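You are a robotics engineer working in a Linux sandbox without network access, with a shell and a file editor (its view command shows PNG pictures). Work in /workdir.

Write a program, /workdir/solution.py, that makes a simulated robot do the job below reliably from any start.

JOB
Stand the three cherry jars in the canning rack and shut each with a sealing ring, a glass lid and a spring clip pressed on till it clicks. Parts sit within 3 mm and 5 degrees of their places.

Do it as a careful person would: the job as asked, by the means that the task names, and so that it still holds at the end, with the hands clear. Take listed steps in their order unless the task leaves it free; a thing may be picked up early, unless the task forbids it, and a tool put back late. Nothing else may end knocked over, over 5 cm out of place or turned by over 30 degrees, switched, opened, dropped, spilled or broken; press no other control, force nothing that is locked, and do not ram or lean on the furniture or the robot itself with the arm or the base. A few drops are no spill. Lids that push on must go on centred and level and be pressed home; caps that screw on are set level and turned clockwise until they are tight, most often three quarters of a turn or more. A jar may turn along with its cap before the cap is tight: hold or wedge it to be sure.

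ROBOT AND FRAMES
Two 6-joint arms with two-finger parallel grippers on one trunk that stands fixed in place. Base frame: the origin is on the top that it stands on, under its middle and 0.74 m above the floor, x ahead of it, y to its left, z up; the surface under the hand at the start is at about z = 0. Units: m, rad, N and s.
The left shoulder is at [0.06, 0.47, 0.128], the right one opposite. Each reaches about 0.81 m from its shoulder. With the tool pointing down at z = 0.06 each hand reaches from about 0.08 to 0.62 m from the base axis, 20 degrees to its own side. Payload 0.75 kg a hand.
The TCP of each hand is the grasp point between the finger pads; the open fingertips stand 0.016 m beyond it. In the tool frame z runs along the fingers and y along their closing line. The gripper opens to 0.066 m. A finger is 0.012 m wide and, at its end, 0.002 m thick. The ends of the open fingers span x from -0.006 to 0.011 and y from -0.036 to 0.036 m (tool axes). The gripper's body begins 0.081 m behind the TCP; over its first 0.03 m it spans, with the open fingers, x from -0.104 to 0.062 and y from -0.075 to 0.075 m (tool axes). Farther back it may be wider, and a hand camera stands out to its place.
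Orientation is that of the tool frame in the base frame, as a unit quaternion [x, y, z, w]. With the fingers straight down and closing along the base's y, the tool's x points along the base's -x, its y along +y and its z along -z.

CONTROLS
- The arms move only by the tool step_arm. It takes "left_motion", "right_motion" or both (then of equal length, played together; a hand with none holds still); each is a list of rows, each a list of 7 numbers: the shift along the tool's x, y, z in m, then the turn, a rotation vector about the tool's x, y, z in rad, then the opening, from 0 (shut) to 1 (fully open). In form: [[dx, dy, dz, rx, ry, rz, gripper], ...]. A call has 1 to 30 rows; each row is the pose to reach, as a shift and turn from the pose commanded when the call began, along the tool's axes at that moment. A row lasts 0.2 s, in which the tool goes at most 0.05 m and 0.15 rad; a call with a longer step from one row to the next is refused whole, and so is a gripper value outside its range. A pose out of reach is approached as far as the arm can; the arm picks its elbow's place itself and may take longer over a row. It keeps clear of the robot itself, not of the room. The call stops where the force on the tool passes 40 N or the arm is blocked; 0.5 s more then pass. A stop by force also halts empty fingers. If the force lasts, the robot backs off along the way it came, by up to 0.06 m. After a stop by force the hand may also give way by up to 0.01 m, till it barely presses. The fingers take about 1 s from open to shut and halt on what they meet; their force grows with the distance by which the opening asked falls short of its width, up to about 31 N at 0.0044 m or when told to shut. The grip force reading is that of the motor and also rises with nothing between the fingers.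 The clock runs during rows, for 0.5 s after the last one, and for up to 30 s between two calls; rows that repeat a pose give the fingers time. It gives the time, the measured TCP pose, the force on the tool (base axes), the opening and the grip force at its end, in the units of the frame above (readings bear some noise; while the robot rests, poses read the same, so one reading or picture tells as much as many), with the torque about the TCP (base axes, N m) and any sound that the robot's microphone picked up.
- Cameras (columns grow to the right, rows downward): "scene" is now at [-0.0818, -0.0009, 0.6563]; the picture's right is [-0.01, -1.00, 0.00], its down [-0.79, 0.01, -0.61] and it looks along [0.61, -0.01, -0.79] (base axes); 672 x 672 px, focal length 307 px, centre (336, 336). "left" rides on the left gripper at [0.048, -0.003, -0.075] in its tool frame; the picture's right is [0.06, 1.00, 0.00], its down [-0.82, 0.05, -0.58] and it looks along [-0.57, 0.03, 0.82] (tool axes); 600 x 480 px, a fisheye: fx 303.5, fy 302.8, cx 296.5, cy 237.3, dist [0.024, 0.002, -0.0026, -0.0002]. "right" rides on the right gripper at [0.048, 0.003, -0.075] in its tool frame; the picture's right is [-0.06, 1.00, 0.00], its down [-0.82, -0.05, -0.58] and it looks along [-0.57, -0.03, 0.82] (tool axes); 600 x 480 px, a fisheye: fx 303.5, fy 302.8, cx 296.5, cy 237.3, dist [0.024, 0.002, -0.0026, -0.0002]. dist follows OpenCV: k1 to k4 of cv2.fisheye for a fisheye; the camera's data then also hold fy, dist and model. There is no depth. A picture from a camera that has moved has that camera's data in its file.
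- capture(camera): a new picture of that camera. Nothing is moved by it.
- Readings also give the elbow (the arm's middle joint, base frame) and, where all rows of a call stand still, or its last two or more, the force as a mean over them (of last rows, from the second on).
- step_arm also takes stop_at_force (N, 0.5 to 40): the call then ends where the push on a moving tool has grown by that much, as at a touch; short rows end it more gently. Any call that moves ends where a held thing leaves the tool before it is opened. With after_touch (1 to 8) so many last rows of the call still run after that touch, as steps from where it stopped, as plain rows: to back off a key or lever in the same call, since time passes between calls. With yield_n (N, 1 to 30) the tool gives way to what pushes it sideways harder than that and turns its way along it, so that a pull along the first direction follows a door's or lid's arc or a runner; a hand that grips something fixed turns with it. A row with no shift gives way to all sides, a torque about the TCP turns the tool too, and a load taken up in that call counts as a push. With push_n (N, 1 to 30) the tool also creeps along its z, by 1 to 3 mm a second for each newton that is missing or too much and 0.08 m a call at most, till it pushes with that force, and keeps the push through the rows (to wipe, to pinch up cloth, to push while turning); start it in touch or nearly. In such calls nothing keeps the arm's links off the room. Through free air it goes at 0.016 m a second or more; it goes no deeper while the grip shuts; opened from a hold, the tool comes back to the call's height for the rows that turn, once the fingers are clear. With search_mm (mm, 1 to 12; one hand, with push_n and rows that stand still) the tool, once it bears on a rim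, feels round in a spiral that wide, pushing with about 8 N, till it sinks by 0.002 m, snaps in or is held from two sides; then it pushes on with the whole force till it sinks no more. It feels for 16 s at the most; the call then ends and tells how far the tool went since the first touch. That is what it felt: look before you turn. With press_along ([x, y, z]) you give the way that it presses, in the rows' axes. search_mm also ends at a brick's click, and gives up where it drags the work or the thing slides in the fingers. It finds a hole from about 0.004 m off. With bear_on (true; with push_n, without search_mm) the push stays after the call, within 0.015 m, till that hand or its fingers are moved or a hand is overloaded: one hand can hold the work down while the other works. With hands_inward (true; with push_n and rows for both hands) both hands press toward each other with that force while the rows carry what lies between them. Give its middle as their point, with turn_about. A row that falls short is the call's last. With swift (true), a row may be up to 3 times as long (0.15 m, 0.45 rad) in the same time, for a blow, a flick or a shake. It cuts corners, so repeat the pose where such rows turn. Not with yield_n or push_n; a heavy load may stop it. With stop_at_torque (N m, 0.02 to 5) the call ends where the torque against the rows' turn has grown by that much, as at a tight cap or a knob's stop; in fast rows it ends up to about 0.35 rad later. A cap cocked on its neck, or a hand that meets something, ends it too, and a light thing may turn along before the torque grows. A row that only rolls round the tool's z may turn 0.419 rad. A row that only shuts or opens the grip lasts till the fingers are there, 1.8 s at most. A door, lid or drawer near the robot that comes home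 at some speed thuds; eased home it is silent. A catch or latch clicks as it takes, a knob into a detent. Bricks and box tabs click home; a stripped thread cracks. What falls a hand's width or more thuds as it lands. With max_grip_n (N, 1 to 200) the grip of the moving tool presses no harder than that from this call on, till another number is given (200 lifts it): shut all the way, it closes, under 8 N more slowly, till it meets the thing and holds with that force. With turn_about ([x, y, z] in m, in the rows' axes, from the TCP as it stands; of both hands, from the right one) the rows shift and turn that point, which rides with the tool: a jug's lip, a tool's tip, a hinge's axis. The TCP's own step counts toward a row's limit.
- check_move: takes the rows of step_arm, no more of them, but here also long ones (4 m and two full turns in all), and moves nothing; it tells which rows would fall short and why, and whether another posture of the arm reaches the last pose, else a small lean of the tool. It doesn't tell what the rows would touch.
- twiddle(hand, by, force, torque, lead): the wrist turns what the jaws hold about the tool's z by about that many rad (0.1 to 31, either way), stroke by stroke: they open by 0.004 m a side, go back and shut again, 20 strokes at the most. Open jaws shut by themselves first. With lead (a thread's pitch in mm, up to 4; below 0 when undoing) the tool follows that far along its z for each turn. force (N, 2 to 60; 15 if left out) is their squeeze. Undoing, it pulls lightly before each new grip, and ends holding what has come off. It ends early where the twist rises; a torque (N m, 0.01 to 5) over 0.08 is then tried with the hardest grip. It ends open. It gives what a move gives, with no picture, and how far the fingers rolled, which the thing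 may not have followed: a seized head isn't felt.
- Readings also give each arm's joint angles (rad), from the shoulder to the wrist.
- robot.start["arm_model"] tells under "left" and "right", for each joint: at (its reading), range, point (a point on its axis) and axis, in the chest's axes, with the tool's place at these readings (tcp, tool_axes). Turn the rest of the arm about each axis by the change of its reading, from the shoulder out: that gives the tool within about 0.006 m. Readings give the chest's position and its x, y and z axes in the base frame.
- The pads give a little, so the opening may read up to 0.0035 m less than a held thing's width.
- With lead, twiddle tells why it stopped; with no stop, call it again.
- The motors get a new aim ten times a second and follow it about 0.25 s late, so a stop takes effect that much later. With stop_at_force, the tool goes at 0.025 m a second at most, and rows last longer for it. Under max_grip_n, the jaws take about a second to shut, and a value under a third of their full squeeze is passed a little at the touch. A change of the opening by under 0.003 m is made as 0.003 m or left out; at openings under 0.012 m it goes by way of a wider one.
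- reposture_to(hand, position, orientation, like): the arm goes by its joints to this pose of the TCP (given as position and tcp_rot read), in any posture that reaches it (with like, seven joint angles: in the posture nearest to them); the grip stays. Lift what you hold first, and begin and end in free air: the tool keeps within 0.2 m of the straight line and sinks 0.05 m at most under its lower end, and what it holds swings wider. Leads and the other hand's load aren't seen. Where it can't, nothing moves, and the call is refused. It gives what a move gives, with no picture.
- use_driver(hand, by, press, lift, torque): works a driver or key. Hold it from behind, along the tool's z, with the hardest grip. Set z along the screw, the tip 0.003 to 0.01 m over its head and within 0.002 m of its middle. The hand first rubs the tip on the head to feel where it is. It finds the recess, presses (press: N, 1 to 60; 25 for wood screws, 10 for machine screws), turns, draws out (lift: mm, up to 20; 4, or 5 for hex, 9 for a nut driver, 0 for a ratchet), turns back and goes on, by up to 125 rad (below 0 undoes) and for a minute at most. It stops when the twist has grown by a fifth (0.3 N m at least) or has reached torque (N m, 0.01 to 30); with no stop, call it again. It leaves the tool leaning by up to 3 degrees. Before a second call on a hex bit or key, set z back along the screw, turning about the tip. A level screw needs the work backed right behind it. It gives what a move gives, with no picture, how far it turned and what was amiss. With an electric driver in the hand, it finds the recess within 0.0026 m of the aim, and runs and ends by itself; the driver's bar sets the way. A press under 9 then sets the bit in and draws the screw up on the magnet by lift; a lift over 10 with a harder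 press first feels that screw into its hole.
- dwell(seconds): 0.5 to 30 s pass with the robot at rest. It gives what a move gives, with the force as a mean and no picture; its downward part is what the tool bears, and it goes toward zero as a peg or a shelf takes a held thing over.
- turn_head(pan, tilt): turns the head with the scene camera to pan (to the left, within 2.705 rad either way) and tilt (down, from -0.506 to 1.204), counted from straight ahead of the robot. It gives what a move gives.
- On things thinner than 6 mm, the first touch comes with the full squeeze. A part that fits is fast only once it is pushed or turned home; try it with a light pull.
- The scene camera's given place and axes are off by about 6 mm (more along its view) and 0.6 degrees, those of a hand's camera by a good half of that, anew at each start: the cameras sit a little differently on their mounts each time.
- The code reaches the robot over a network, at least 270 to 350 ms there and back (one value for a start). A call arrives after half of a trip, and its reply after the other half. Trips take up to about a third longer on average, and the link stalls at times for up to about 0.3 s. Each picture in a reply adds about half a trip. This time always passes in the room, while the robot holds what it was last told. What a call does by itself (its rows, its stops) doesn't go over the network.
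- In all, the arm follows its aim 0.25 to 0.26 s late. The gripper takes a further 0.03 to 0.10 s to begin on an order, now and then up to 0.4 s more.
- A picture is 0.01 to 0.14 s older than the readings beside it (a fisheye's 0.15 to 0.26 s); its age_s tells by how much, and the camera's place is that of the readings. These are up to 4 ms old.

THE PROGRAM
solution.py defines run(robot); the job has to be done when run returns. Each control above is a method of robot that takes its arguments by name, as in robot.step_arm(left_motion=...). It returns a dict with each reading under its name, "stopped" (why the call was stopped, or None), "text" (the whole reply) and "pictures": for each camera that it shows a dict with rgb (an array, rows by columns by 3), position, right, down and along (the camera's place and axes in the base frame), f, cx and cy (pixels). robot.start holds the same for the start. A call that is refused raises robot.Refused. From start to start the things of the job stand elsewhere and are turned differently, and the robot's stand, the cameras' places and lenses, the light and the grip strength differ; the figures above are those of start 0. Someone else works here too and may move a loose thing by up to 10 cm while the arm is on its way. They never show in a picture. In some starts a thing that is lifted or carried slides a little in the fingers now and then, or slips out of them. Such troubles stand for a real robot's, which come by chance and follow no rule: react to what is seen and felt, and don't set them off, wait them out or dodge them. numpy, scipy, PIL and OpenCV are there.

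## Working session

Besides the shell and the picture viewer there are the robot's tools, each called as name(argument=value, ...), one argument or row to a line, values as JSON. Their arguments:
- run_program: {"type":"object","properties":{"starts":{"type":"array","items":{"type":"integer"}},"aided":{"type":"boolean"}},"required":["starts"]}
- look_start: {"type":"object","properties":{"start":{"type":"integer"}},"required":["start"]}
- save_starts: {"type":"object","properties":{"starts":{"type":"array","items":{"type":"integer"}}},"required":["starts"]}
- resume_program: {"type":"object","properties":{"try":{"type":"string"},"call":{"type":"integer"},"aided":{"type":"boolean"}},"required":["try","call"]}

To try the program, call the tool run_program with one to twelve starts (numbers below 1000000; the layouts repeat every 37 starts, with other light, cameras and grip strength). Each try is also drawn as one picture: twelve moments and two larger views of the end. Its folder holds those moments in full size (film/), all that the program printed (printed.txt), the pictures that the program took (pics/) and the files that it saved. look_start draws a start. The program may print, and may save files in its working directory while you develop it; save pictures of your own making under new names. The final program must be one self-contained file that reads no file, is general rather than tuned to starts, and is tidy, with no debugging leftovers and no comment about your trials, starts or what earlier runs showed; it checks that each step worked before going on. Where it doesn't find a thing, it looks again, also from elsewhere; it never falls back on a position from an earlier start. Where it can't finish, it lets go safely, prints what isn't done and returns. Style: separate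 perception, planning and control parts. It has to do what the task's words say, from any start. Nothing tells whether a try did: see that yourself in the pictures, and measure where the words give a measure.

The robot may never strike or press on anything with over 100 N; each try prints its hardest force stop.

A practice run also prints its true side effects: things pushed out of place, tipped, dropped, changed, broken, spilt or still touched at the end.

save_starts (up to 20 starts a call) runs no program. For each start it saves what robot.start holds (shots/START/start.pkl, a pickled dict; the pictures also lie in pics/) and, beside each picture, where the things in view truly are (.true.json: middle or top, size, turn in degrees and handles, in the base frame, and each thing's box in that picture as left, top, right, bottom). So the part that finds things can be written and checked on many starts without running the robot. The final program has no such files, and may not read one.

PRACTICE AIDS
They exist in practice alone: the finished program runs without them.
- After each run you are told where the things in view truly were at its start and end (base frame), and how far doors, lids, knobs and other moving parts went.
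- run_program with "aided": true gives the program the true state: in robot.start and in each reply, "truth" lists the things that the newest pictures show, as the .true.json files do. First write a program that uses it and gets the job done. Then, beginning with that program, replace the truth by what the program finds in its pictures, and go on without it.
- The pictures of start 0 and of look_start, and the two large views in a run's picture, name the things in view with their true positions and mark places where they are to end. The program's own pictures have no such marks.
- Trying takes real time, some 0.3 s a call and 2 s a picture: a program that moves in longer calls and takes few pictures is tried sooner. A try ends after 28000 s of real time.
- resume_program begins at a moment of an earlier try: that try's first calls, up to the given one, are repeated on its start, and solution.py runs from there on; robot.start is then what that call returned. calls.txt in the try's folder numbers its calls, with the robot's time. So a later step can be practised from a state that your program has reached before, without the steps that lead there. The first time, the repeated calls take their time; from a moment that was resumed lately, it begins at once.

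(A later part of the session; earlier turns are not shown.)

```bash
cd /workdir; cat dev/src/45_fallen* dev/src/50_planning*
```

```text
# A thing that has fallen can lie anyhow, so its pose is bred from random guesses.

class Ground:
    """The distance to the table and to the known things on it, over a plan."""

    STEP = 0.005

    def __init__(self, world, plan, without):
        self.world, self.low = world, np.r_[plan.low - 0.06, -0.02]
        lines = map(np.arange, self.low, np.r_[plan.xy[-1, -1] + 0.06, 0.2], [self.STEP] * 3)
        points = np.stack(np.meshgrid(*lines, indexing="ij"), -1)
        centre, reach = points.mean((0, 1, 2)), norm(points[-1, -1, -1] - self.low) / 2
        self.distances = points[..., 2]
        for shape in world.shapes(without):
            if shape.distance(centre) < reach:
                self.distances = np.minimum(self.distances, shape.distance(points))
        for hollow in world.hollows():
            self.distances = np.maximum(self.distances, -hollow.distance(points))

    def gaps(self, kind, frames):
        """How far a thing at each of these poses floats (or, below zero, sinks in)."""
        core = 0 * Z if kind == "clip" else HULLS[kind].mean(0)
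        cells = (spread_out(frames, np.r_[HULLS[kind], [core]]) - self.low) / self.STEP
        return ndimage.map_coordinates(self.distances, np.moveaxis(cells, -1, 0), order=1, mode="nearest").min(-1)

    def doubt(self, kind, frames):
        """A price for floating or sinking in, for standing on end with no jars to lean on, and for a clip askew."""
        hull = HULLS[kind] - HULLS[kind].mean(0)
        stature, usual = (-(axes[:, 2, :3] @ hull.T).min(1) for axes in (frames, LIES[kind]))
        askew = ramp(np.abs(frames[:, 2, 1:3]).max(1), np.cos(rad(6)), np.cos(rad(20))) * (kind == "clip")
        return (0.15 * ramp(np.abs(self.gaps(kind, frames)), 0.002, 0.014) + 0.08 * askew
                + 0.1 * ramp(stature - usual.max(), 0.004, 0.014) * ~self.world.on_plate(frames[:, :3, 3]))


def resemblance(look, frames, view, blur):
    """A quick and tolerant measure of how well a view shows a thing at each of many poses."""
    marks, frames = look.marks[np.linspace(0, len(look.marks) - 1, 40).astype(int)], as_marked(look, frames, view.eye)
    sigma = max(1.0, blur * view.focal[0] / np.median(norm(frames[:, :3, 3] - view.eye, axis=1)))
    field = cv2.GaussianBlur(field_of(view, look.lines), (0, 0), sigma) * sigma
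    field /= np.maximum(1.0, norm(field, axis=2, keepdims=True))
    pixels, ahead = (view.project(spread_out(frames, marks[:, 0] + step * marks[:, 1])) for step in (0.0, 0.001))
    along = unit(ahead - pixels)
    agreements = -agreement(sample(field, pixels), along)
    scores = agreements.mean(1) * (variety(agreements, along) if view.cluttered else 1.0)
    if look.paint:
        paint = cv2.GaussianBlur(field_of(view, look.paint), (0, 0), sigma / 2)
        scores += look.painted * sample(paint, view.project(spread_out(frames, look.inside))).mean(1)
    return scores


def random_poses(kind, plan, height, count, ground, random):
    """Poses in which a thing touches the ground: half of them turned anyhow, half as it tends to lie."""
    lies = LIES[kind][random.integers(len(LIES[kind]), size=count // 2)]
    axes = np.r_[turn(2, random.uniform(0, 2 * np.pi, len(lies))) @ lies,
                 Rotation.from_quat(random.normal(size=(len(lies), 4))).as_matrix()]
    places = random.uniform(np.r_[plan.low, 0.0], np.r_[plan.xy[-1, -1], height], (len(axes), 3))
    frames = pose(places - axes @ HULLS[kind].mean(0), axes)
    for _ in range(4):
        frames[:, 2, 3] -= ground.gaps(kind, frames)
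    return frames


def fittest(frames, scores, centre, count):
    """The best poses, but only some from each neighbourhood and only two that are alike."""
    order, taken, chosen = np.argsort(-scores)[:40 * count], Counter(), []
    cells = np.rint(spread_out(frames[order], centre[None])[:, 0] / 0.025)
    for k, cell, axis in zip(order, map(tuple, cells), map(tuple, np.rint(2 * frames[order, :3, 2]))):
        if taken[cell] < count / 8 and taken[cell, axis] < 2 + count / 60 and len(chosen) < count:
            taken.update([cell, (cell, axis)])
            chosen.append(k)
    return frames[chosen]


def unexplained(view, known):
    """A view in which lines and colours count for little where known things account for them."""
    view, marked = copy.copy(view), np.zeros(view.clear.shape, np.float32)
    for thing in known:
        marks = look_of(thing).marks
        dashes = apply(thing.frame, marks[:, None, 0] + marks[:, None, 1] * [[-0.003], [0.003]])
        if norm(thing.position - view.eye) < 0.6:
            cv2.polylines(marked, np.rint(view.project(dashes)).astype(np.int32), False, 1.0, 3)
    weight = 1 - 0.8 * marked[..., None]
    view.fields = {feature: field_of(view, feature) * weight for feature in (edges, orange_edges)}
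    return view


def plate_only(view, world, kind):
    """A view for a part that lies on the rack's plate, without its holes, handles and shadows, and the jars."""
    view, plate = copy.copy(view), np.zeros_like(view.clear)
    view.fields, view.cluttered = {}, False
    rim = view.project(apply(world.rack, (RACK_RADIUS - 0.004) * spokes(24) + PLATE_TOP * Z))
    view.clear = view.clear * cv2.fillPoly(plate, [np.rint(rim).astype(np.int32)], 1.0)
    bodies = [hole + 0.002 * spokes(6) for hole in HOLES]
    bodies += [(np.array(ends)[:, None] + 0.002 * spokes(4)).reshape(-1, 3)
               for angle in HANDLES for ends in itertools.pairwise(HANDLE_LINE @ turn(2, angle).T)]
    for cup, stack in zip(CUPS, world.stacks):
        bodies += [apply(frame, HULLS[kind]) for kind, frame in stack.items()]
        bodies += [cup + drum_points(CUP_RADIUS, 0.0, CUP_TOP - PLATE_TOP)] if stack else []
    for body in bodies:
        view.hide(apply(world.rack, body))
    if kind == "clip":
        view.fields = {edges: edges(view.rgb) * (view.clear * sharpness(view.rgb))[..., None]}
    if kind == "lid":
        # Against the bare steel, glass is told by its green.
        red = tints(cv2.GaussianBlur(view.rgb, (0, 0), 0.8))[0]
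        green = np.float32(ramp(np.median(np.r_[red[view.clear > 0], 0.0]) - red, 0.02, 0.1))
        view.fields = {LOOKS["lid"].paint: 2 * green * view.clear,
                       edges: edges(np.dstack([view.rgb, 60 * green])) * view.clear[..., None]}
    return view


def breed(kind, views, ground, frames, first_blur):
    """The things that guessed poses lead to as they are varied and culled on ever sharper views; best first."""
    look, centre, random = WHOLE_LOOKS[kind], HULLS[kind].mean(0), np.random.default_rng(0)

    def merit(poses, blur):
        return np.concatenate([
            np.mean([resemblance(look, part, view, blur) for view in views], 0) - ground.doubt(kind, part)
            for part in np.array_split(poses, len(poses) // 20000 + 1)])

    frames = fittest(frames, merit(frames, first_blur), centre, 300)
    for blur, count in np.geomspace((first_blur, 240), (0.0012, 40), 8):
        steps = random.normal(size=(30, len(frames), 6)) * (1, 1, 1, 45, 45, 45) * blur
        steps *= random.lognormal(-0.4, 0.8, (30, len(frames), 1))
        steps[0] = 0.0
        steps = steps.reshape(-1, 6)
        moves = pose(centre) @ pose(steps[:, :3], Rotation.from_rotvec(steps[:, 3:]).as_matrix()) @ pose(-centre)
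        brood = frames @ moves.reshape(30, -1, 4, 4)
        scores = merit(brood.reshape(-1, 4, 4), blur).reshape(30, -1)
        frames = fittest(brood[scores.argmax(0), np.arange(len(frames))], scores.max(0), centre, int(count))
    found = []
    for frame in frames:
        thing = best_fit(Thing(kind, frame), look, views, np.array([0.003] * 3 + [0.15] * 3), frame @ pose(centre), 1)
        thing.score -= ground.doubt(kind, thing.frame[None])[0]
        if kind == "ring" and thing.frame[2, 2] < 0:
            thing.frame = thing.frame @ pose(RING_HEIGHT * Z, turn(0, np.pi))
        found.append(thing)
    return distinct(found)


def find_fallen(kind, views, plan, world, without=None):
    """Things of a kind that lie anyhow on a plan, among or upon the known things; best first."""
    ground = Ground(world, plan, without)
    known = world.things(without) + [Thing(*item) for item in world.furniture.items()]
    frames = random_poses(kind, plan, 0.13, 60000, ground, np.random.default_rng(len(views)))
    return breed(kind, [unexplained(view, known) for view in views], ground, frames, 0.004)


def find_lodged(kind, views, plan, world, without=None):
    """Things of a kind that lie anyhow down on the rack's plate, within a plan; best first."""
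    ground = Ground(world, plan, without)
    frames = random_poses(kind, plan, 0.04, 300000, ground, np.random.default_rng(len(views)))
    places = spread_out(frames, HULLS[kind].mean(0)[None])[:, 0]
    frames = frames[world.on_plate(places) & (np.abs(ground.gaps(kind, frames)) < 0.0035)]
    views = [plate_only(view, world, kind) for view in views]
    return breed(kind, views, ground, frames, 0.002) if len(frames) else []


# =====================================================================================
# Planning
# =====================================================================================

@dataclass
class Box:
    frame: np.ndarray
    half: tuple

    def distance(self, points):
        beyond = np.abs((points - self.frame[:3, 3]) @ self.frame[:3, :3]) - self.half
        return norm(np.maximum(beyond, 0), axis=-1) + np.minimum(beyond.max(-1), 0)


@dataclass
class Drum:
    """A cylinder about the z axis of a frame."""
    frame: np.ndarray
    radius: float
    bottom: float
    top: float

    def distance(self, points):
        local = (points - self.frame[:3, 3]) @ self.frame[:3, :3]
        out = np.hypot(local[..., 0], local[..., 1]) - self.radius
        up = np.maximum(local[..., 2] - self.top, self.bottom - local[..., 2])
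        return np.hypot(np.maximum(out, 0), np.maximum(up, 0)) + np.minimum(np.maximum(out, up), 0)


@dataclass
class Rod:
    start: np.ndarray
    end: np.ndarray
    radius: float

    def distance(self, points):
        along, offset = self.end - self.start, points - self.start
        share = np.clip((offset * along).sum(-1) / (along * along).sum(-1), 0, 1)
        return norm(offset - share[..., None] * along, axis=-1) - self.radius


def box_points(low, high, spacing):
    """Points over the surface of a box."""
    lines = [np.linspace(a, b, int(np.ceil((b - a) / spacing)) + 1) for a, b in zip(low, high)]
    grid = np.stack(np.meshgrid(*lines), -1).reshape(-1, 3)
    return grid[(np.isclose(grid, low) | np.isclose(grid, high)).any(1)]


def drum_points(radius, low, high):
    return np.concatenate([radius * spokes(12) + height * Z
                           for height in np.linspace(low, high, int((high - low) / 0.03) + 2)])


FINGER_TIP = 0.016
TIP = np.array([0.003, 0.0, FINGER_TIP])
FULL_OPENING = 0.066
# Cross-sections of a finger: place along the tool's z, least and greatest x, thickness.
FINGER_SECTIONS = np.array([[-0.081, -0.02, 0.02, 0.03], [-0.052, -0.028, 0.029, 0.032],
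                            [-0.04, -0.023, 0.023, 0.029], [-0.02, -0.014, 0.018, 0.02],
                            [0.0, -0.008, 0.013, 0.0095], [FINGER_TIP, -0.003, 0.009, 0.003]])
HAND_BODY = np.concatenate([box_points((-0.022, -0.078, -0.098), (0.022, 0.078, -0.075), 0.025),
                            box_points((-0.118, -0.024, -0.135), (-0.04, 0.024, -0.096), 0.025),
                            box_points((0.042, -0.012, -0.092), (0.062, 0.012, -0.072), 0.02),
                            drum_points(0.04, -0.19, -0.1)])


def finger_points(width):
    points = []
    for z in (FINGER_TIP, 0.008, 0.0, -0.012, -0.026, -0.04, -0.052, -0.066):
        low, high, thick = (np.interp(z, FINGER_SECTIONS[:, 0], FINGER_SECTIONS[:, k]) for k in (1, 2, 3))
        points += [(x, sign * (width / 2 + y), z)
                   for x in (low, high) for y in (0.0, thick) for sign in (-1, 1)]
    return np.array(points)


def hand_points(width, load=None):
    """Points over the hand and its load, and the room that each is to be given."""
    points = np.concatenate([HAND_BODY, finger_points(width)])
    room = np.interp(points[:, 2], (-0.07, FINGER_TIP), (0.007, 0.0))
    if load is None:
        return points, room
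    return np.r_[points, load], np.r_[room, np.zeros(len(load))]


def robot_fixtures(shoulders):
    """The bounds of the space over the table, the head's pole and the feet of the arms."""
    shapes = [Box(pose(centre), (1.0, 1.0, 1.0)) for centre in (1.78 * X, -1.35 * X, 1.75 * Y, -1.75 * Y)]
    shapes += [Drum(pose(), 0.055, 0.0, 0.12), Rod(0.1 * Z, np.array([-0.09, 0.0, 0.6]), 0.03)]
    for shoulder in shoulders:
        foot = pose(shoulder * (1, 1, 0))
        shapes += [Drum(foot, 0.105, 0.0, 0.02), Drum(foot, 0.07, 0.0, 0.16),
                   Box(foot @ pose((-0.12, 0.0, 0.04)), (0.09, 0.06, 0.04))]
    return shapes


def arm_shapes(model, q):
    """An arm as an obstacle for the other."""
    (elbow, wrist, _), tool = model.nominal.chain(q), model.tool(q)
    return [Rod(model.nominal.shoulder, elbow, 0.07), Rod(elbow, wrist, 0.06),
            Rod(wrist, tool[:3, 3], 0.05), Box(tool @ pose((-0.02, 0, -0.08)), (0.1, 0.09, 0.065))]


class Planner:
    """Collision checks and paths for one arm with its fingers and load as they are."""

    JOINT_MARGINS = np.array([0.12, 0.12, 0.12, 0.12, 0.12, 0.06])
    LEAST_ELBOW, LEAST_WRIST = 0.5, 0.25
    MOST_FOREARM_ROLL = 1.75
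    MARGIN, LOADED_MARGIN = 0.025, 0.017
    LINK_RADIUS = 0.045
    GUARD_RADIUS = 0.122  # the robot itself keeps its hands this far from their feet
    STEPS = np.array([0.03, 0.03, 0.04, 0.08, 0.08, 0.12])
    GRID = np.array([0.025, 0.025, 0.0125])

    def __init__(self, model, obstacles, width=FULL_OPENING, load=None):
        self.model, self.obstacles = model, obstacles
        self.upright, self.most_tilt = Z, np.pi
        self.points, self.room = hand_points(width, load)
        self.bare = len(self.points) - (0 if load is None else len(load))
        foot = model.nominal.shoulder * (1, 1, 0)
        self.guard = Rod(foot, foot + 0.04 * Z, self.GUARD_RADIUS)
        self.low = model.nominal.low + self.JOINT_MARGINS
        self.high = model.nominal.high - self.JOINT_MARGINS
        self.low[[2, 3, 4]] = self.LEAST_ELBOW, -self.MOST_FOREARM_ROLL, self.LEAST_WRIST
        self.high[3] = self.MOST_FOREARM_ROLL

    def allowed(self, q, slack=0.0):
        return np.all((q >= self.low - slack) & (q <= self.high + slack), -1)

    def clearance(self, path):
        """The least gap to anything, for each set of joint angles."""
        path = np.atleast_2d(path)
        elbow, wrist, read = self.model.nominal.chain(path)
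        tools = self.model.tool(path)
        hand, as_read = spread_out(tools, self.points), spread_out(read, self.points)
        shares = np.linspace(0, 1.05, 8)[:, None]
        forearm = elbow[:, None] + shares * (wrist - elbow)[:, None]
        upper_arm = Rod(self.model.nominal.shoulder, elbow[:, None], self.LINK_RADIUS)
        gaps = (np.minimum(hand[..., 2] + 0.002, upper_arm.distance(hand)) - self.room).min(1)
        gaps = np.minimum(gaps, self.guard.distance(as_read[:, :self.bare]).min(1))
        probes = np.concatenate([forearm, (tools[:, :3, 3] - 0.06 * tools[:, :3, 2])[:, None]], 1)
        for shape in self.obstacles:
            distances = shape.distance(probes)
            gaps = np.minimum(gaps, distances[:, :-1].min(1) - self.LINK_RADIUS)
            near = distances[:, -1] < gaps + 0.16
            if near.any():
                gaps[near] = np.minimum(gaps[near], (shape.distance(hand[near]) - self.room).min(1))
        return gaps

    def _levelled(self, path):
        """The same places of the wrist with the hand turned so that its load tilts no more than it may."""
        if self.most_tilt >= np.pi:
            return path
        tools = self.model.tool(path)
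        up = tools[:, :3, :3] @ self.upright
        excess = np.maximum(np.arccos(np.clip(up[:, 2:], -1, 1)) - self.most_tilt, 0)
        axes = Rotation.from_rotvec(np.nan_to_num(unit(np.cross(up, Z)) * excess)).as_matrix() @ tools[:, :3, :3]
        return self.model.joints(
            pose(tools[:, :3, 3] + Kinematics.HAND * (axes[:, :, 2] - tools[:, :3, 2]), axes))

    def _between(self, first, second):
        count = int(np.nan_to_num(np.abs(second - first) / self.STEPS).max()) + 2
        return self._levelled(np.linspace(first, second, count))

    def _free(self, first, second, room):
        path = self._between(first, second)
        return (self.allowed(path[1:-1], self.JOINT_MARGINS).all() and np.abs(np.diff(path, axis=0)).max() < 0.3
                and (self.clearance(path) > room(path)).all())

    def route(self, start, goal):
        """Joint angles along a free path, which keeps less than the margin only near its ends."""
        tools, gaps = self.model.tool(np.array([start, goal])), self.clearance([start, goal])
        self.low, self.high = np.minimum(self.low, start), np.maximum(self.high, start)
        self.upright, loaded = tools[0, 2, :3], self.bare < len(self.points)
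        margin = self.LOADED_MARGIN if loaded else self.MARGIN
        for growth, tilt in ((0.3, 0.02), (0.1, 0.15), (0.0, 0.35)):
            def room(path):
                away = norm(self.model.tool(path)[:, None, :3, 3] - tools[:, :3, 3], axis=2)
                return np.minimum(margin, (gaps - 0.002 + growth * np.maximum(away - 0.03, 0)).min(1))

            self.most_tilt = angle_between(self.upright, tools[1, 2, :3]) + tilt if loaded else np.pi
            far = norm(tools[1, :3, 3] - tools[0, :3, 3]) > 0.07
            for corners in itertools.chain(self._low_way(start, goal) if loaded and far else [],
                                           self._ways(start, goal, room)):
                if all(self._free(a, b, room) for a, b in zip(corners, corners[1:])):
                    self._straighten(corners, room)
                    return np.concatenate([[start]] + [self._between(a, b)[1:] for a, b in zip(corners, corners[1:])])
        raise Trouble("there is no free way for the arm")

    def _low_way(self, start, goal):
        """Corners of the path on which a fall would do the load least harm: low, and over bare table."""
        centre = self.points[self.bare:].mean(0)
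        tools = self.model.tool(self._levelled(np.linspace(start, goal, 30)))
        ends = np.array([apply(tool, centre) for tool in self.model.tool(np.array([start, goal]))])
        lines = map(np.arange, ends.min(0) - (0.125, 0.125, 0.0125), ends.max(0) + (0.13, 0.13, 0.09), self.GRID)
        places = np.r_[ends, np.stack(np.meshgrid(*lines), -1).reshape(-1, 3)]
        away = norm(places[:, None] - ends, axis=2)
        axes = tools[np.rint(29 * away[:, 0] / away.sum(1)).astype(int), :3, :3]
        q = np.r_[[start, goal], self.model.joints(pose(places - axes @ centre, axes))[2:]]
        usable = self.allowed(q, 0.05) | (np.arange(len(q)) < 2)
        places, q = places[usable], q[usable]
        clutter = sum(ramp(shape.distance(places * (1, 1, 0) + 0.01 * Z), 0.04, 0.0) for shape in self.obstacles)
        price = 1 + places[:, 2] / 0.04 + 2 * clutter + (np.maximum(self.MARGIN - self.clearance(q), 0) / 0.0015) ** 2
        a, b = cKDTree(places / self.GRID).query_pairs(1.8, output_type="ndarray").T
        lengths = norm(places[a] - places[b], axis=1) + 0.02 * np.abs(q[a] - q[b]).sum(1)
        graph = coo_matrix(((price[a] + price[b]) * lengths + 1e-9, (a, b)), shape=(len(q), len(q)))
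        onward, way = csgraph.dijkstra(graph, directed=False, indices=1, return_predecessors=True)[1], [0]
        while onward[way[-1]] >= 0:
            way.append(onward[way[-1]])
        return [list(q[way])] if way[-1] == 1 else []

    def _ways(self, start, goal, room):
        """Corners of paths to try: straight, over the top, then by way of random postures."""
        yield [start, goal]
        for lift in (0.07, 0.14, 0.22, 0.32, 0.45):
            yield [start, *self._levelled(np.array([start, goal]) + (0, -lift, 0, 0, lift / 2, 0)), goal]
        random, reached = np.random.default_rng(0), ([], [])
        for attempt in range(300):
            end, spread = (start, goal)[attempt % 2], min(1.0, 0.1 + attempt / 100)
            stray = random.normal(size=6) * (0.5, 0.4, 0.4, 0.4, 0.4, 0.6) - (0, 0.5, 0.1, 0, -0.3, 0)
            via = end + random.uniform() ** 2 * (start + goal - 2 * end) + spread * stray
            via = self._levelled(np.clip(via, self.low, self.high)[None])[0]
            if not self.allowed(via) or self.clearance(via) <= room(via[None]):
                continue
            ahead, behind = (next((way for way in [[first]] + ways[-4:] if self._free(way[-1], via, room)), None)
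                             for first, ways in zip((start, goal), reached))
            if ahead and behind:
                yield ahead + [via] + behind[::-1]
            for way, ways in zip((ahead, behind), reached):
                ways += [way + [via]] if way else []

    def _straighten(self, corners, room):
        for _, k in itertools.product(range(3), range(1, len(corners) - 1)):
            corner = self._levelled((corners[k - 1] + 6 * corners[k] + corners[k + 1])[None] / 8)[0]
            if self._free(corners[k - 1], corner, room) and self._free(corner, corners[k + 1], room):
                corners[k] = corner

    def best(self, tools, near, margin, costs=0.0):
        """Joint angles for the cheapest of some tool poses that is in reach and clear, or None."""
        q = self.model.joints(np.array(tools))
        prices = np.where(self.allowed(q), travel(near, q) + strain(q) + costs, np.inf)
        return next((q[k] for k in np.argsort(prices)[:np.isfinite(prices).sum()]
                     if self.clearance(q[k])[0] > margin), None)

    def landing(self, tools, rise, costs=0.0, graze=0.0):
        """Cost and index of the cheapest tool pose that, entered from rise away, cuts into nothing by over graze."""
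        leans = np.arccos(np.clip(-tools[:, 2, 2], -1, 1))
        prices = np.where(leans < 1.35, 0.3 * leans ** 2 + costs, np.inf)
        index = np.flatnonzero(np.isfinite(prices))
        index = index[(tools[index, 2, :3] @ self.points.T - self.room).min(1) + tools[index, 2, 3] > -0.002 - graze]
        best = (np.inf, None)
        if len(index) == 0:
            return best
        q, above = self.model.joints(tools[index]), self.model.joints((pose(rise) @ tools)[index])
        fits = self.allowed(q) & self.allowed(above) & (np.abs(above - q).max(1) < 0.7)
        prices = np.where(fits, prices[index] + strain(q), np.inf)
        for k in np.argsort(prices):
            if prices[k] >= best[0]:
                break
            gap = self.clearance(np.linspace(q[k], above[k], 4)).min()
            if gap > -graze:
                best = min(best, (prices[k] + 60 * max(0.0, 0.005 - gap), index[k]))
        return best


def strain(q):
    """A price for postures that are stretched, twisted or near the straight wrist."""
    return (0.6 * np.maximum(0, 1.1 - q[..., 2]) + 0.05 * q[..., 3] ** 2
            + 0.5 * np.maximum(0, 0.6 - q[..., 4]) + 0.2 * np.maximum(0, np.abs(q[..., 5]) - 2.4))


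def travel(first, second):
    """A rough price of moving between two sets of joint angles."""
    return np.abs(second - first) @ (0.3, 0.3, 0.2, 0.15, 0.1, 0.1)


SIGHT = unit(np.array([-0.25, 0.0, 1.0]))


def viewing_pose(model, target, distance, azimuth, slant, roll):
    """A tool pose that shows target clear of the fingers, seen slanted towards azimuth."""
    level = turn(1, -np.arctan2(SIGHT[0], SIGHT[2]))
    axes = tool_axes(azimuth, slant) @ turn(2, roll) @ level
    return pose(target - axes @ (model.mount[:3, 3] + distance * SIGHT), axes)


def plan_view(planner, q, target, distance, seen_from=(), slant=0.35, along=0 * X, berth=0.014, apart=0.75):
    """Joint angles for a look at target.

    It is to be about that slanted, along a line, a berth wide of other things, and an angle apart from earlier looks.
    """
    options = []
    for tilt, azimuth in itertools.product((0.1, 0.35, 0.6, 0.85, 1.05), np.arange(12) * np.pi / 6):
        back = np.cos(tilt) * Z - np.sin(tilt) * heading(azimuth)
        sight = target + np.linspace(0.035, distance, 20)[:, None] * back
        hidden = sum(ramp(shape.distance(sight).min(), berth, 0.01) for shape in planner.obstacles)
        alike = sum(ramp(angle_between(back, eye - target), apart, 0.0) for eye in seen_from)
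        cost = abs(tilt - slant) + 2.0 * hidden + 2.25 * alike - 2.0 * abs(back @ along)
        options += [(viewing_pose(planner.model, target, distance, azimuth, tilt, roll), cost)
                    for roll in np.arange(8) * np.pi / 4]
    tools, costs = zip(*options)
    return planner.best(tools, q, 0.025, np.array(costs))


def rack_viewpoints(planner, centre, count):
    """Joint angles for varied looks at the rack."""
    outward = bearing(centre - planner.model.nominal.shoulder)
    low, high = (0.19, outward - 1.8, 0.0, -np.pi), (0.34, outward + 1.8, 0.85, np.pi)
    draws = np.random.default_rng(0).uniform(low, high, (600, 4))
    q = planner.model.joints(np.array([viewing_pose(planner.model, centre, *draw) for draw in draws]))
    q = q[planner.allowed(q)]
    return list(q[planner.clearance(q) > 0.045][:count])


def pinch_pose(point, azimuth, lean):
    """The tool pose with the middle of the fingertips at point and a level closing line."""
    axes = tool_axes(azimuth, lean)
    return pose(point - axes @ TIP, axes)
```

```bash
cd /workdir; cat dev/src/55_handling*
```

```text
HULLS = {"jar": drum_points(JAR_RADIUS, 0.0, JAR_HEIGHT),
         "ring": np.r_[drum_points(RING_OUTER, 0.0, RING_HEIGHT), [TAB_END * X]],
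         "lid": np.r_[drum_points(LID_RADIUS, LID_PLUG, LID_HEIGHT), 0.017 * spokes(12)],
         "clip": np.r_[CLIP_LINE - CLIP_HALF * Y, CLIP_LINE + CLIP_HALF * Y]}
SYMMETRY = {"jar": 24, "ring": 1, "lid": 24, "clip": 2}


def thing_shapes(thing):
    """A part as an obstacle."""
    frame = thing.frame
    if thing.kind == "jar":
        return [Drum(frame, JAR_RADIUS, 0.0, JAR_FLANGE), Drum(frame, 0.0224, 0.0, JAR_HEIGHT)]
    if thing.kind == "lid":
        return [Drum(frame, LID_RADIUS, 0.0, LID_HEIGHT)]
    if thing.kind == "ring":
        return [Drum(frame, RING_OUTER, 0.0, RING_HEIGHT),
                Box(frame @ pose((0.033, 0.0, 0.0015)), (0.005, TAB_HALF, 0.0015))]
    return [Box(frame @ pose((x, 0.0, z)), (width, CLIP_HALF, height)) for x, z, width, height in (
        (0.0, 0.007, 0.012, 0.007), (0.0, 0.0, 0.03, 0.002),
        (0.031, -0.013, 0.003, 0.014), (-0.031, -0.013, 0.003, 0.014))]


def furniture_shapes(name, frame):
    """The rack, a board, the pot or the leaflet as an obstacle."""
    if name == "rack":
        return ([Drum(frame, RACK_RADIUS, 0.0, PLATE_TOP)]
                + [Drum(frame @ pose(cup), CUP_RADIUS, 0.0, CUP_TOP - PLATE_TOP) for cup in CUPS]
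                + [Box(frame @ flat_pose(*HANDLE_OUT * heading(angle), angle), (0.005, HANDLE_HALF, HANDLE_TOP))
                   for angle in HANDLES])
    if name == "ring board":
        return [Box(frame, (*RING_BOARD, BOARD_TOP))] + [
            Drum(frame @ pose(peg), radius, 0.0, top)
            for peg in PEGS for radius, top in ((0.028, 0.019), (0.021, 0.022))]
    if name == "clip board":
        return [Box(frame, (*CLIP_BOARD, BOARD_TOP))] + [
            Box(frame @ pose(k * BLOCK_PITCH * X), (*BLOCK_HALF, BLOCK_TOP)) for k in (-1, 0, 1)]
    if name == "pot":
        return [Drum(frame, POT_RADIUS, 0.0, POT_HEIGHT), Box(frame @ pose(0.135 * Z), (0.05, POT_HANDLES, 0.025))]
    slope, length = np.arctan2(LEAFLET_HEIGHT, LEAFLET_DEPTH), np.hypot(LEAFLET_HEIGHT, LEAFLET_DEPTH)
    face = frame @ pose(rotation=turn(1, -slope))
    return [Box(face @ pose((length / 2, 0.0, -0.05)), (length / 2, LEAFLET_HALF, 0.055))]


class World:
    """What is known of the table: furniture, loose things, and the parts that stand in the rack."""

    def __init__(self):
        self.furniture = {}
        self.loose = []
        self.missing = None  # a thing that has to be sought, at the place where it was last
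        self.stacks = [{} for _ in CUPS]

    @property
    def rack(self):
        return self.furniture["rack"]

    def part(self, kind, cup):
        return Thing(kind, self.rack @ self.stacks[cup][kind])

    def seat(self, kind, cup):
        """Where a part belongs: over the foot of the jar that stands in that cup."""
        foot = CUPS[cup].copy()
        if kind != "jar":
            foot[:2] = apply(self.stacks[cup]["jar"], JAR_FLANGE * Z)[:2]
        return self.rack @ pose(foot + SEATS[kind] * Z)

    def cups_awaiting(self, kind):
        return [cup for cup, stack in enumerate(self.stacks) if len(stack) == list(SEATS).index(kind)]

    def on_rack(self, points, margin=0.03):
        return norm((points - self.rack[:3, 3])[..., :2], axis=-1) < RACK_RADIUS + margin

    def on_plate(self, points):
        return self.on_rack(points, 0.0) & (points[..., 2] < 0.07)

    def lodged(self):
        """The small parts that lie down on the rack, among the jars."""
        return [thing for thing in self.loose if thing.kind != "jar" and self.on_plate(middle(thing))]

    def unstack(self, cup):
        """The part on top in a cup, which no longer counts as being in its place."""
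        thing = self.part(list(self.stacks[cup])[-1], cup)
        del self.stacks[cup][thing.kind]
        return thing

    def seats_near(self, thing, reach):
        """The cups that await a thing's kind and whose seat for it lies within reach, seen from above."""
        return [cup for cup in self.cups_awaiting(thing.kind) if thing.position[2] > SEATS[thing.kind]
                and norm((self.seat(thing.kind, cup)[:3, 3] - thing.position)[:2]) < reach]

    def cup_under(self, thing, reach=0.003):
        """The cup whose jar a lid lies on, no more than reach off its seat, or None."""
        return next(iter(self.seats_near(thing, reach)), None) if thing.kind == "lid" else None

    def things(self, without=None):
        parts = [self.part(kind, cup) for cup, stack in enumerate(self.stacks) for kind in stack]
        return [thing for thing in self.loose + parts if thing is not without]

    def shapes(self, without=None):
        return ([shape for item in self.furniture.items() for shape in furniture_shapes(*item)]
                + [shape for thing in self.things(without) for shape in thing_shapes(thing)])

    def hollows(self):
        """The empty cups and the mouths of the open jars in the rack."""
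        return [Drum(self.seat("ring", cup), 0.021, -0.015, 0.02) if stack
                else Drum(self.seat("jar", cup), 0.03, 0.0, 0.04)
                for cup, stack in enumerate(self.stacks) if "lid" not in stack]


@dataclass(eq=False)
class Grasp:
    """A way to hold a thing, given in the thing's frame.

    The open hand is centred at entry from its place; opening is set before, width is read while holding.
    """
    tool: np.ndarray
    entry: np.ndarray
    opening: float
    width: float
    force: float
    cost: float = 0.0
    seats: bool = False  # whether the thing can be put on its seat this way

    @cached_property
    def sweep(self):
        """Points that the fingertips pass as they shut, where nothing else must get between them."""
        return np.array([TIP + (x, sign * width / 2, 0.0) for x in (-0.006, 0.0, 0.006) for sign in (-1, 1)
                         for width in np.linspace(self.width, self.opening, 4)[:-1]])


LEANS = rad([0, 12, -12, 22, -22, 31, -31, 39, -39, 46])
# The surroundings of a round thing that stands on its edge, with its x upwards and its axis along -y.
ON_EDGE = pose(rotation=np.array([-Y, -Z, X]).T)


def head_on(tool, depth, *fingers):
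    """A grasp for a thing that has fallen, which is entered along the fingers."""
    return Grasp(tool, -depth * tool[:3, 2], *fingers, cost=0.6)


def jar_grasps():
    """Across its body."""
    fingers = FULL_OPENING, 0.054, 200
    return ([Grasp(pinch_pose(0.055 * Z, 0.0, lean), 0.035 * Z, *fingers, seats=True) for lean in LEANS]
            + [head_on(pinch_pose(0.048 * Z, 0.0, lean) @ pose(0.006 * Z), 0.054, *fingers)
               for lean in rad([42, -42, 50, -50, 70, -70, 90, -90, 115, -115])])


def lid_grasps():
    """Across its rim, from above or, if it has fallen, from any side; or by its faces if it stands on edge."""
    fingers = FULL_OPENING, 0.0547, 18
    return ([Grasp(pinch_pose(0.011 * Z, 0.0, lean), 0.014 * Z, *fingers, seats=True) for lean in LEANS]
            + [head_on(pinch_pose(0.014 * Z, 0.0, lean) @ pose(0.003 * Z), 0.034, *fingers)
               for lean in rad(np.outer((1, -1), (40, 65, 90, 115, 124, 132, 140, 160, 180)).ravel())]
            + [head_on(ON_EDGE @ pinch_pose((0.0, -0.0135, 0.019), roll, 0.0), 0.016, 0.036, 0.011, 18)
               for roll in (0.0, np.pi)])


def tab_grasp(lean, depth):
    """By a ring's tab, the fingers' lowest corner that deep under the ring and their edge clear of it."""
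    if lean >= 0:
        corner = RING_OUTER + (RING_HEIGHT + depth) * np.tan(lean + rad(14))
        tip = (corner + 0.006 * np.cos(lean), 0.0, 0.006 * np.sin(lean) - depth)
    else:
        tip = (RING_OUTER + 0.001 + 0.006 * np.cos(lean), 0.0, -depth)
    return Grasp(pinch_pose(tip, 0.0, lean), 0.011 * Z, 0.022, 0.0092, 18, 0.3 * abs(lean) + 0.5 * (depth < 0), True)


def ring_grasps():
    """By its tab; to shift it, also by its wall, or by its faces if it stands on edge."""
    by_wall, by_faces = (0.016, 0.005, 18), (0.016, 0.003, 18)
    grasps = [tab_grasp(lean, 0.0015) for lean in LEANS] + [tab_grasp(lean, -0.0005) for lean in LEANS if lean >= 0]
    for spin, roll in itertools.product(about_z(12)[1:], (0.0, np.pi)):
        grasps += [head_on(spin @ pinch_pose((0.0258, 0.0, height), roll + np.pi / 2, rad(lean)), 0.011, *by_wall)
                   for lean, height in ((0, 0.0003), (25, 0.0016), (-25, 0.0016))]
        grasps.append(head_on(spin @ ON_EDGE @ pinch_pose((0.0, -0.0015, 0.02), roll, 0.0), 0.014, *by_faces))
    return grasps


def clip_grasps():
    """Across its width when it stands; by its hump to stand it up; by a leg to shift it."""
    across = 0.03, 0.0135, 18
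    grasps = [Grasp(pinch_pose((0.0, 0.0, 0.004 + 0.004 * abs(lean)), 0.0, lean), 0.016 * Z, *across,
                    0.3 * abs(lean), True) for lean in LEANS[:7]]
    for roll, lean, cost in ((1, 45, 0.0), (1, 50, 0.05), (1, 41, 0.05), (1, 58, 0.3), (-1, 50, 0.1), (-1, 57, 0.3)):
        tool = pinch_pose((0.0, -0.001, 0.009), roll * rad(90), -roll * rad(lean))
        grasps.append(Grasp(tool, 0.016 * Y, 0.036, 0.022, 10, cost))
    lying = pose(rotation=turn(0, -np.pi / 2))
    for x, roll in itertools.product((-0.0294, 0.0294), (1, -1)):
        for lean, along, skew in [(0, 0.011, 0), (17, 0.011, 0), (-15, 0.0135, 0), (30, 0.01, 0), (40, 0.009, 0),
                                  (17, 0.011, 14), (17, 0.011, -14), (-20, 0.018, 14), (-20, 0.018, -14)]:
            tool = lying @ pinch_pose((x, along, -0.002), roll * rad(90) + rad(skew), -roll * rad(lean))
            wide = lean > 20 or skew != 0
            grasps.append(Grasp(tool, 0.016 * Y, 0.017 if wide else 0.013, 0.0045 if wide else 0.003, 200,
                                rad(0.4 * abs(lean) + 3 * abs(skew))))
        for lean in (52, 70, 90):
            tool = lying @ pinch_pose((x, 0.012, 0.0), roll * rad(90), -roll * rad(lean))
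            grasps.append(head_on(tool, 0.02, 0.018, 0.0045, 200))
        for lean in (60, 90, 120, 150, 180):
            tool = pinch_pose((x, 0.0, -0.013), np.pi * (roll < 0), -roll * np.sign(x) * rad(lean))
            grasps.append(head_on(tool @ pose(0.004 * Z), 0.024, *across))
    return grasps


@dataclass
class Rest:
    """How a thing can lie on the table: the turns worth trying, and the tilts from which it falls into it."""
    frame: np.ndarray
    yaws: np.ndarray
    tilts: tuple = ()


GRASPS = {"jar": jar_grasps(), "ring": ring_grasps(), "lid": lid_grasps(), "clip": clip_grasps()}
# From the first of its rests a thing can be taken to its seat, and from the second to the first.
RESTS = {"jar": [Rest(pose(), about_z(1), (8,)),
                 Rest(pose((-JAR_HEIGHT / 2, 0.0, JAR_RADIUS), turn(1, np.pi / 2)), about_z(12))],
         "ring": [Rest(pose(), about_z(12), (20, 35, 50))],
         "lid": [Rest(pose(), about_z(1), (20, 40, 55, 65, 72, 78)),
                 Rest(pose(LID_HEIGHT * Z, turn(0, np.pi)), about_z(1))],
         "clip": [Rest(pose(CLIP_STAND * Z), about_z(16)[:8]),
                  Rest(pose((0.0, -0.006, CLIP_HALF), turn(0, np.pi / 2)), about_z(18), (20, 35, 50))]}
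# How far above its place a thing is clear of it.
HEADROOM = {"jar": 0.035, "ring": 0.025, "lid": 0.025, "clip": 0.036}
APPROACH = 0.014  # how far above its entry the hand arrives
STAGING_COST, UNPACKING_COST = 0.7, 0.3
GRAZES = (0.0, 0.002, 0.004)  # how far the fingers may reach into the room that is kept round things


@dataclass
class Move:
    """Picking a thing up and putting it down with one arm."""
    cost: float = np.inf
    side: str = None
    grasp: Grasp = None
    source: np.ndarray = None
    goal: np.ndarray = None
    final: bool = False


class Handling:
    """Chooses arm and grasp, and a spot to set a thing down on where one move will not do."""

    def __init__(self, models, obstacles, kind, graze=0.0):
        self.models, self.obstacles, self.kind, self.graze = models, obstacles, kind, graze
        self.planners = {(side, opening): Planner(model, obstacles, opening) for side, model in models.items()
                         for opening in {grasp.opening for grasp in GRASPS[kind]}}
        self.ways = list(itertools.product(models, GRASPS[kind]))
        self.spins = about_z(SYMMETRY[kind])

    def picks(self, thing, ways=None):
        """For each way (side, grasp) of picking a thing up: its cost, and the thing's pose as the grasp takes it."""
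        frames, found = thing.frame @ self.spins, {}
        neighbours = [shape for shape in self.obstacles if shape.distance(middle(thing)) < 0.045]
        for side, grasp in self.ways if ways is None else ways:
            tools, entries = frames @ grasp.tool, frames[:, :3, :3] @ grasp.entry
            costs = np.where(unit(entries)[:, 2] > 0.5, 0.3 * (1 - unit(entries)[:, 2]), np.inf)
            for shape in neighbours:
                costs[shape.distance(spread_out(tools, grasp.sweep)).min(1) < -0.002] = np.inf
            for axes in thing.failed:
                costs += np.maximum(0, 0.6 - norm(to_rotvec(axes.T @ tools[:, :3, :3]), axis=1))
            cost, k = self.planners[side, grasp.opening].landing(tools, entries + APPROACH * Z, costs, self.graze)
            if k is not None:
                found[side, grasp] = (cost + grasp.cost / 2, frames[k])
        return found

    def landings(self, ways, frames, costs=0.0):
        """For each way that can bring the thing down at one of these poses: the least cost, and that pose."""
        found = {}
        for side, grasp in ways:
            cost, k = self.planners[side, grasp.opening].landing(frames @ grasp.tool, HEADROOM[self.kind] * Z, costs)
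            if k is not None:
                found[side, grasp] = (cost + grasp.cost / 2, frames[k])
        return found

    def seatings(self, goals, costs=0.0):
        return self.landings([way for way in self.ways if way[1].seats], goals, costs)

    def spots(self, count):
        """Free places on the table, roomy ones and those between the arms first."""
        points = Plan((0.1, -0.36), (0.47, 0.45), 0.02).points(0.0).reshape(-1, 3)
        room = np.min([shape.distance(points) for shape in self.obstacles], 0)
        merit = np.minimum(room, 0.09) - 0.12 * np.abs(points[:, 1])
        chosen = []
        for point in points[np.argsort(-merit)][room[np.argsort(-merit)] > 0.046]:
            if len(chosen) < count and all(norm(point - other) > 0.055 for other in chosen):
                chosen.append(point)
        return chosen

    def stages(self, rest):
        """Poses in which the thing can be set down on the way."""
        spots = self.spots(14 if self.kind == "clip" else 6)
        return np.array([pose(spot) @ yaw @ rest.frame for spot in spots for yaw in rest.yaws]).reshape(-1, 4, 4)

    def releases(self, stages, costs, tilts):
        """Poses for letting go so that the thing comes to lie at a stage, with their costs."""
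        frames, extras = [stages], [costs]
        for k, tilt in itertools.product(np.argsort(costs)[:6], rad(tilts)):
            tipped = np.array([pose(rotation=from_rotvec(tilt * way) @ stages[k, :3, :3]) for way in spokes(12)])
            tipped[:, :3, 3] = stages[k, :3, 3]
            tipped[:, 2, 3] = -(tipped[:, 2, :3] @ HULLS[self.kind].T).min(1)
            frames.append(tipped)
            extras.append(np.full(len(tipped), costs[k] + 1 + 2 * tilt))
        frames = np.concatenate(frames)[:, None] @ self.spins
        return frames.reshape(-1, 4, 4), np.repeat(np.concatenate(extras), len(self.spins))

    def clearings(self, thing):
        """How the arms can set a thing down on the table, ready to be taken to its seat."""
        stages = self.stages(RESTS[self.kind][0])
        return self.seatings(*self.releases(stages, norm(stages[:, :2, 3] - thing.position[:2], axis=1), ()))

    def plan(self, thing, seatings):
        """The first move of the cheapest way of bringing a thing to its seat."""
        picks, landings = self.picks(thing), seatings
        best = cheapest(picks, seatings)
        best.final = True
        for rest in RESTS[self.kind]:
            if least(picks) + STAGING_COST + least(landings) >= best.cost:
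                break
            stages = self.stages(rest)
            costs = np.array([cheapest(self.picks(Thing(self.kind, stage), landings), landings).cost
                              for stage in stages])
            costs += STAGING_COST + norm(stages[:, :2, 3] - thing.position[:2], axis=1)
            ways = picks if rest is RESTS[self.kind][-1] else self.ways
            landings = self.landings(ways, *self.releases(stages, costs, () if at_rest(thing) else rest.tilts))
            best = min(best, cheapest(picks, landings), key=lambda move: move.cost)
        return best


def least(options):
    return min((cost for cost, _ in options.values()), default=np.inf)


def cheapest(picks, landings):
    moves = [Move(picks[way][0] + landings[way][0], *way, picks[way][1], landings[way][1])
             for way in picks if way in landings]
    return min(moves, key=lambda move: move.cost, default=Move())


def tab_clash(tab, span):
    """A price for the angle between a ring's tab and a clip's span, which keeps the legs off the tab."""
    apart = np.abs(wrap(tab - span, np.pi))
    return np.where(apart < rad(40), np.inf, 0.1 * (np.pi / 2 - apart))


def plan_seatings(models, world, fixtures, kind, cup, without=None):
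    """How the arms can bring a part of this kind down on its seat."""
    goals, costs = world.seat(kind, cup) @ about_z(24), 0.0
    yaws = bearing(goals[:, :3, 0].T)
    if kind == "clip":
        costs = tab_clash(bearing(world.part("ring", cup).frame[:, 0]), yaws)
    if kind == "ring":
        lids = [Drum(world.seat("lid", k), LID_RADIUS, 0.0, LID_HEIGHT)
                for k, stack in enumerate(world.stacks) if stack]
        later = Handling(models, world.shapes(without) + fixtures + lids, "clip")
        ways = [way for way in later.ways if way[1].seats]
        clips = [min((cost + 0.3 * (side == "right")
                      for (side, _), (cost, _) in later.landings(ways, goal[None]).items()), default=9.0)
                 for goal in world.seat("clip", cup) @ about_z(24)]
        costs = np.min(tab_clash(yaws[:, None], yaws) + clips, 1) - min(clips)
    return Handling(models, world.shapes(without) + fixtures, kind).seatings(goals, costs)


def plan_room(models, world, fixtures, thing):
    """The cup to unpack next so that a hand gets at a thing among the jars, or None if none need be."""
    def price(cups):
        trial = copy.copy(world)
        trial.stacks = [{} if cup in cups else stack for cup, stack in enumerate(world.stacks)]
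        cost = least(Handling(models, trial.shapes(thing) + fixtures, thing.kind, GRAZES[-1]).picks(thing))
        for cup in cups:
            cost += least(Handling(models, trial.shapes() + fixtures, "jar").picks(world.part("jar", cup)))
        return cost + UNPACKING_COST * sum(len(world.stacks[cup]) for cup in cups)

    unclipped = [cup for cup, stack in enumerate(world.stacks) if stack and "clip" not in stack]
    choices = (cups for count in range(len(CUPS) + 1) for cups in itertools.combinations(unclipped, count))
    return min(min(choices, key=price), key=lambda cup: len(world.stacks[cup]), default=None)


def centred(hold, grasp):
    """A thing's pose in the tool frame once the closing fingers have drawn it to their middle."""
    nominal = inv(grasp.tool)
    return shifted(nominal, (apply(hold, apply(grasp.tool, TIP)) - TIP) * (1, 0, 1))


def plan_press(models, obstacles, part):
    """The arm and its tool pose for pressing on the middle of a lid or a clip with shut fingers."""
    top = apply(part.frame, (LID_HEIGHT if part.kind == "lid" else CLIP_HUMP) * Z)
    tools = np.array([
        pinch_pose(top + 0.006 * np.sin(abs(lean)) * Z + 0.005 * np.sign(lean) * heading(azimuth), azimuth, lean)
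        for lean in LEANS[:7] for azimuth in np.arange(24) * np.pi / 12])
    options = [(*Planner(model, obstacles, 0.0).landing(pose(0.006 * Z) @ tools, 0.03 * Z), side)
               for side, model in models.items()]
    _, k, side = min(options, key=lambda option: option[0])
    if k is None:
        raise Trouble(f"no hand can press on the {part.kind}")
    return side, tools[k]
```

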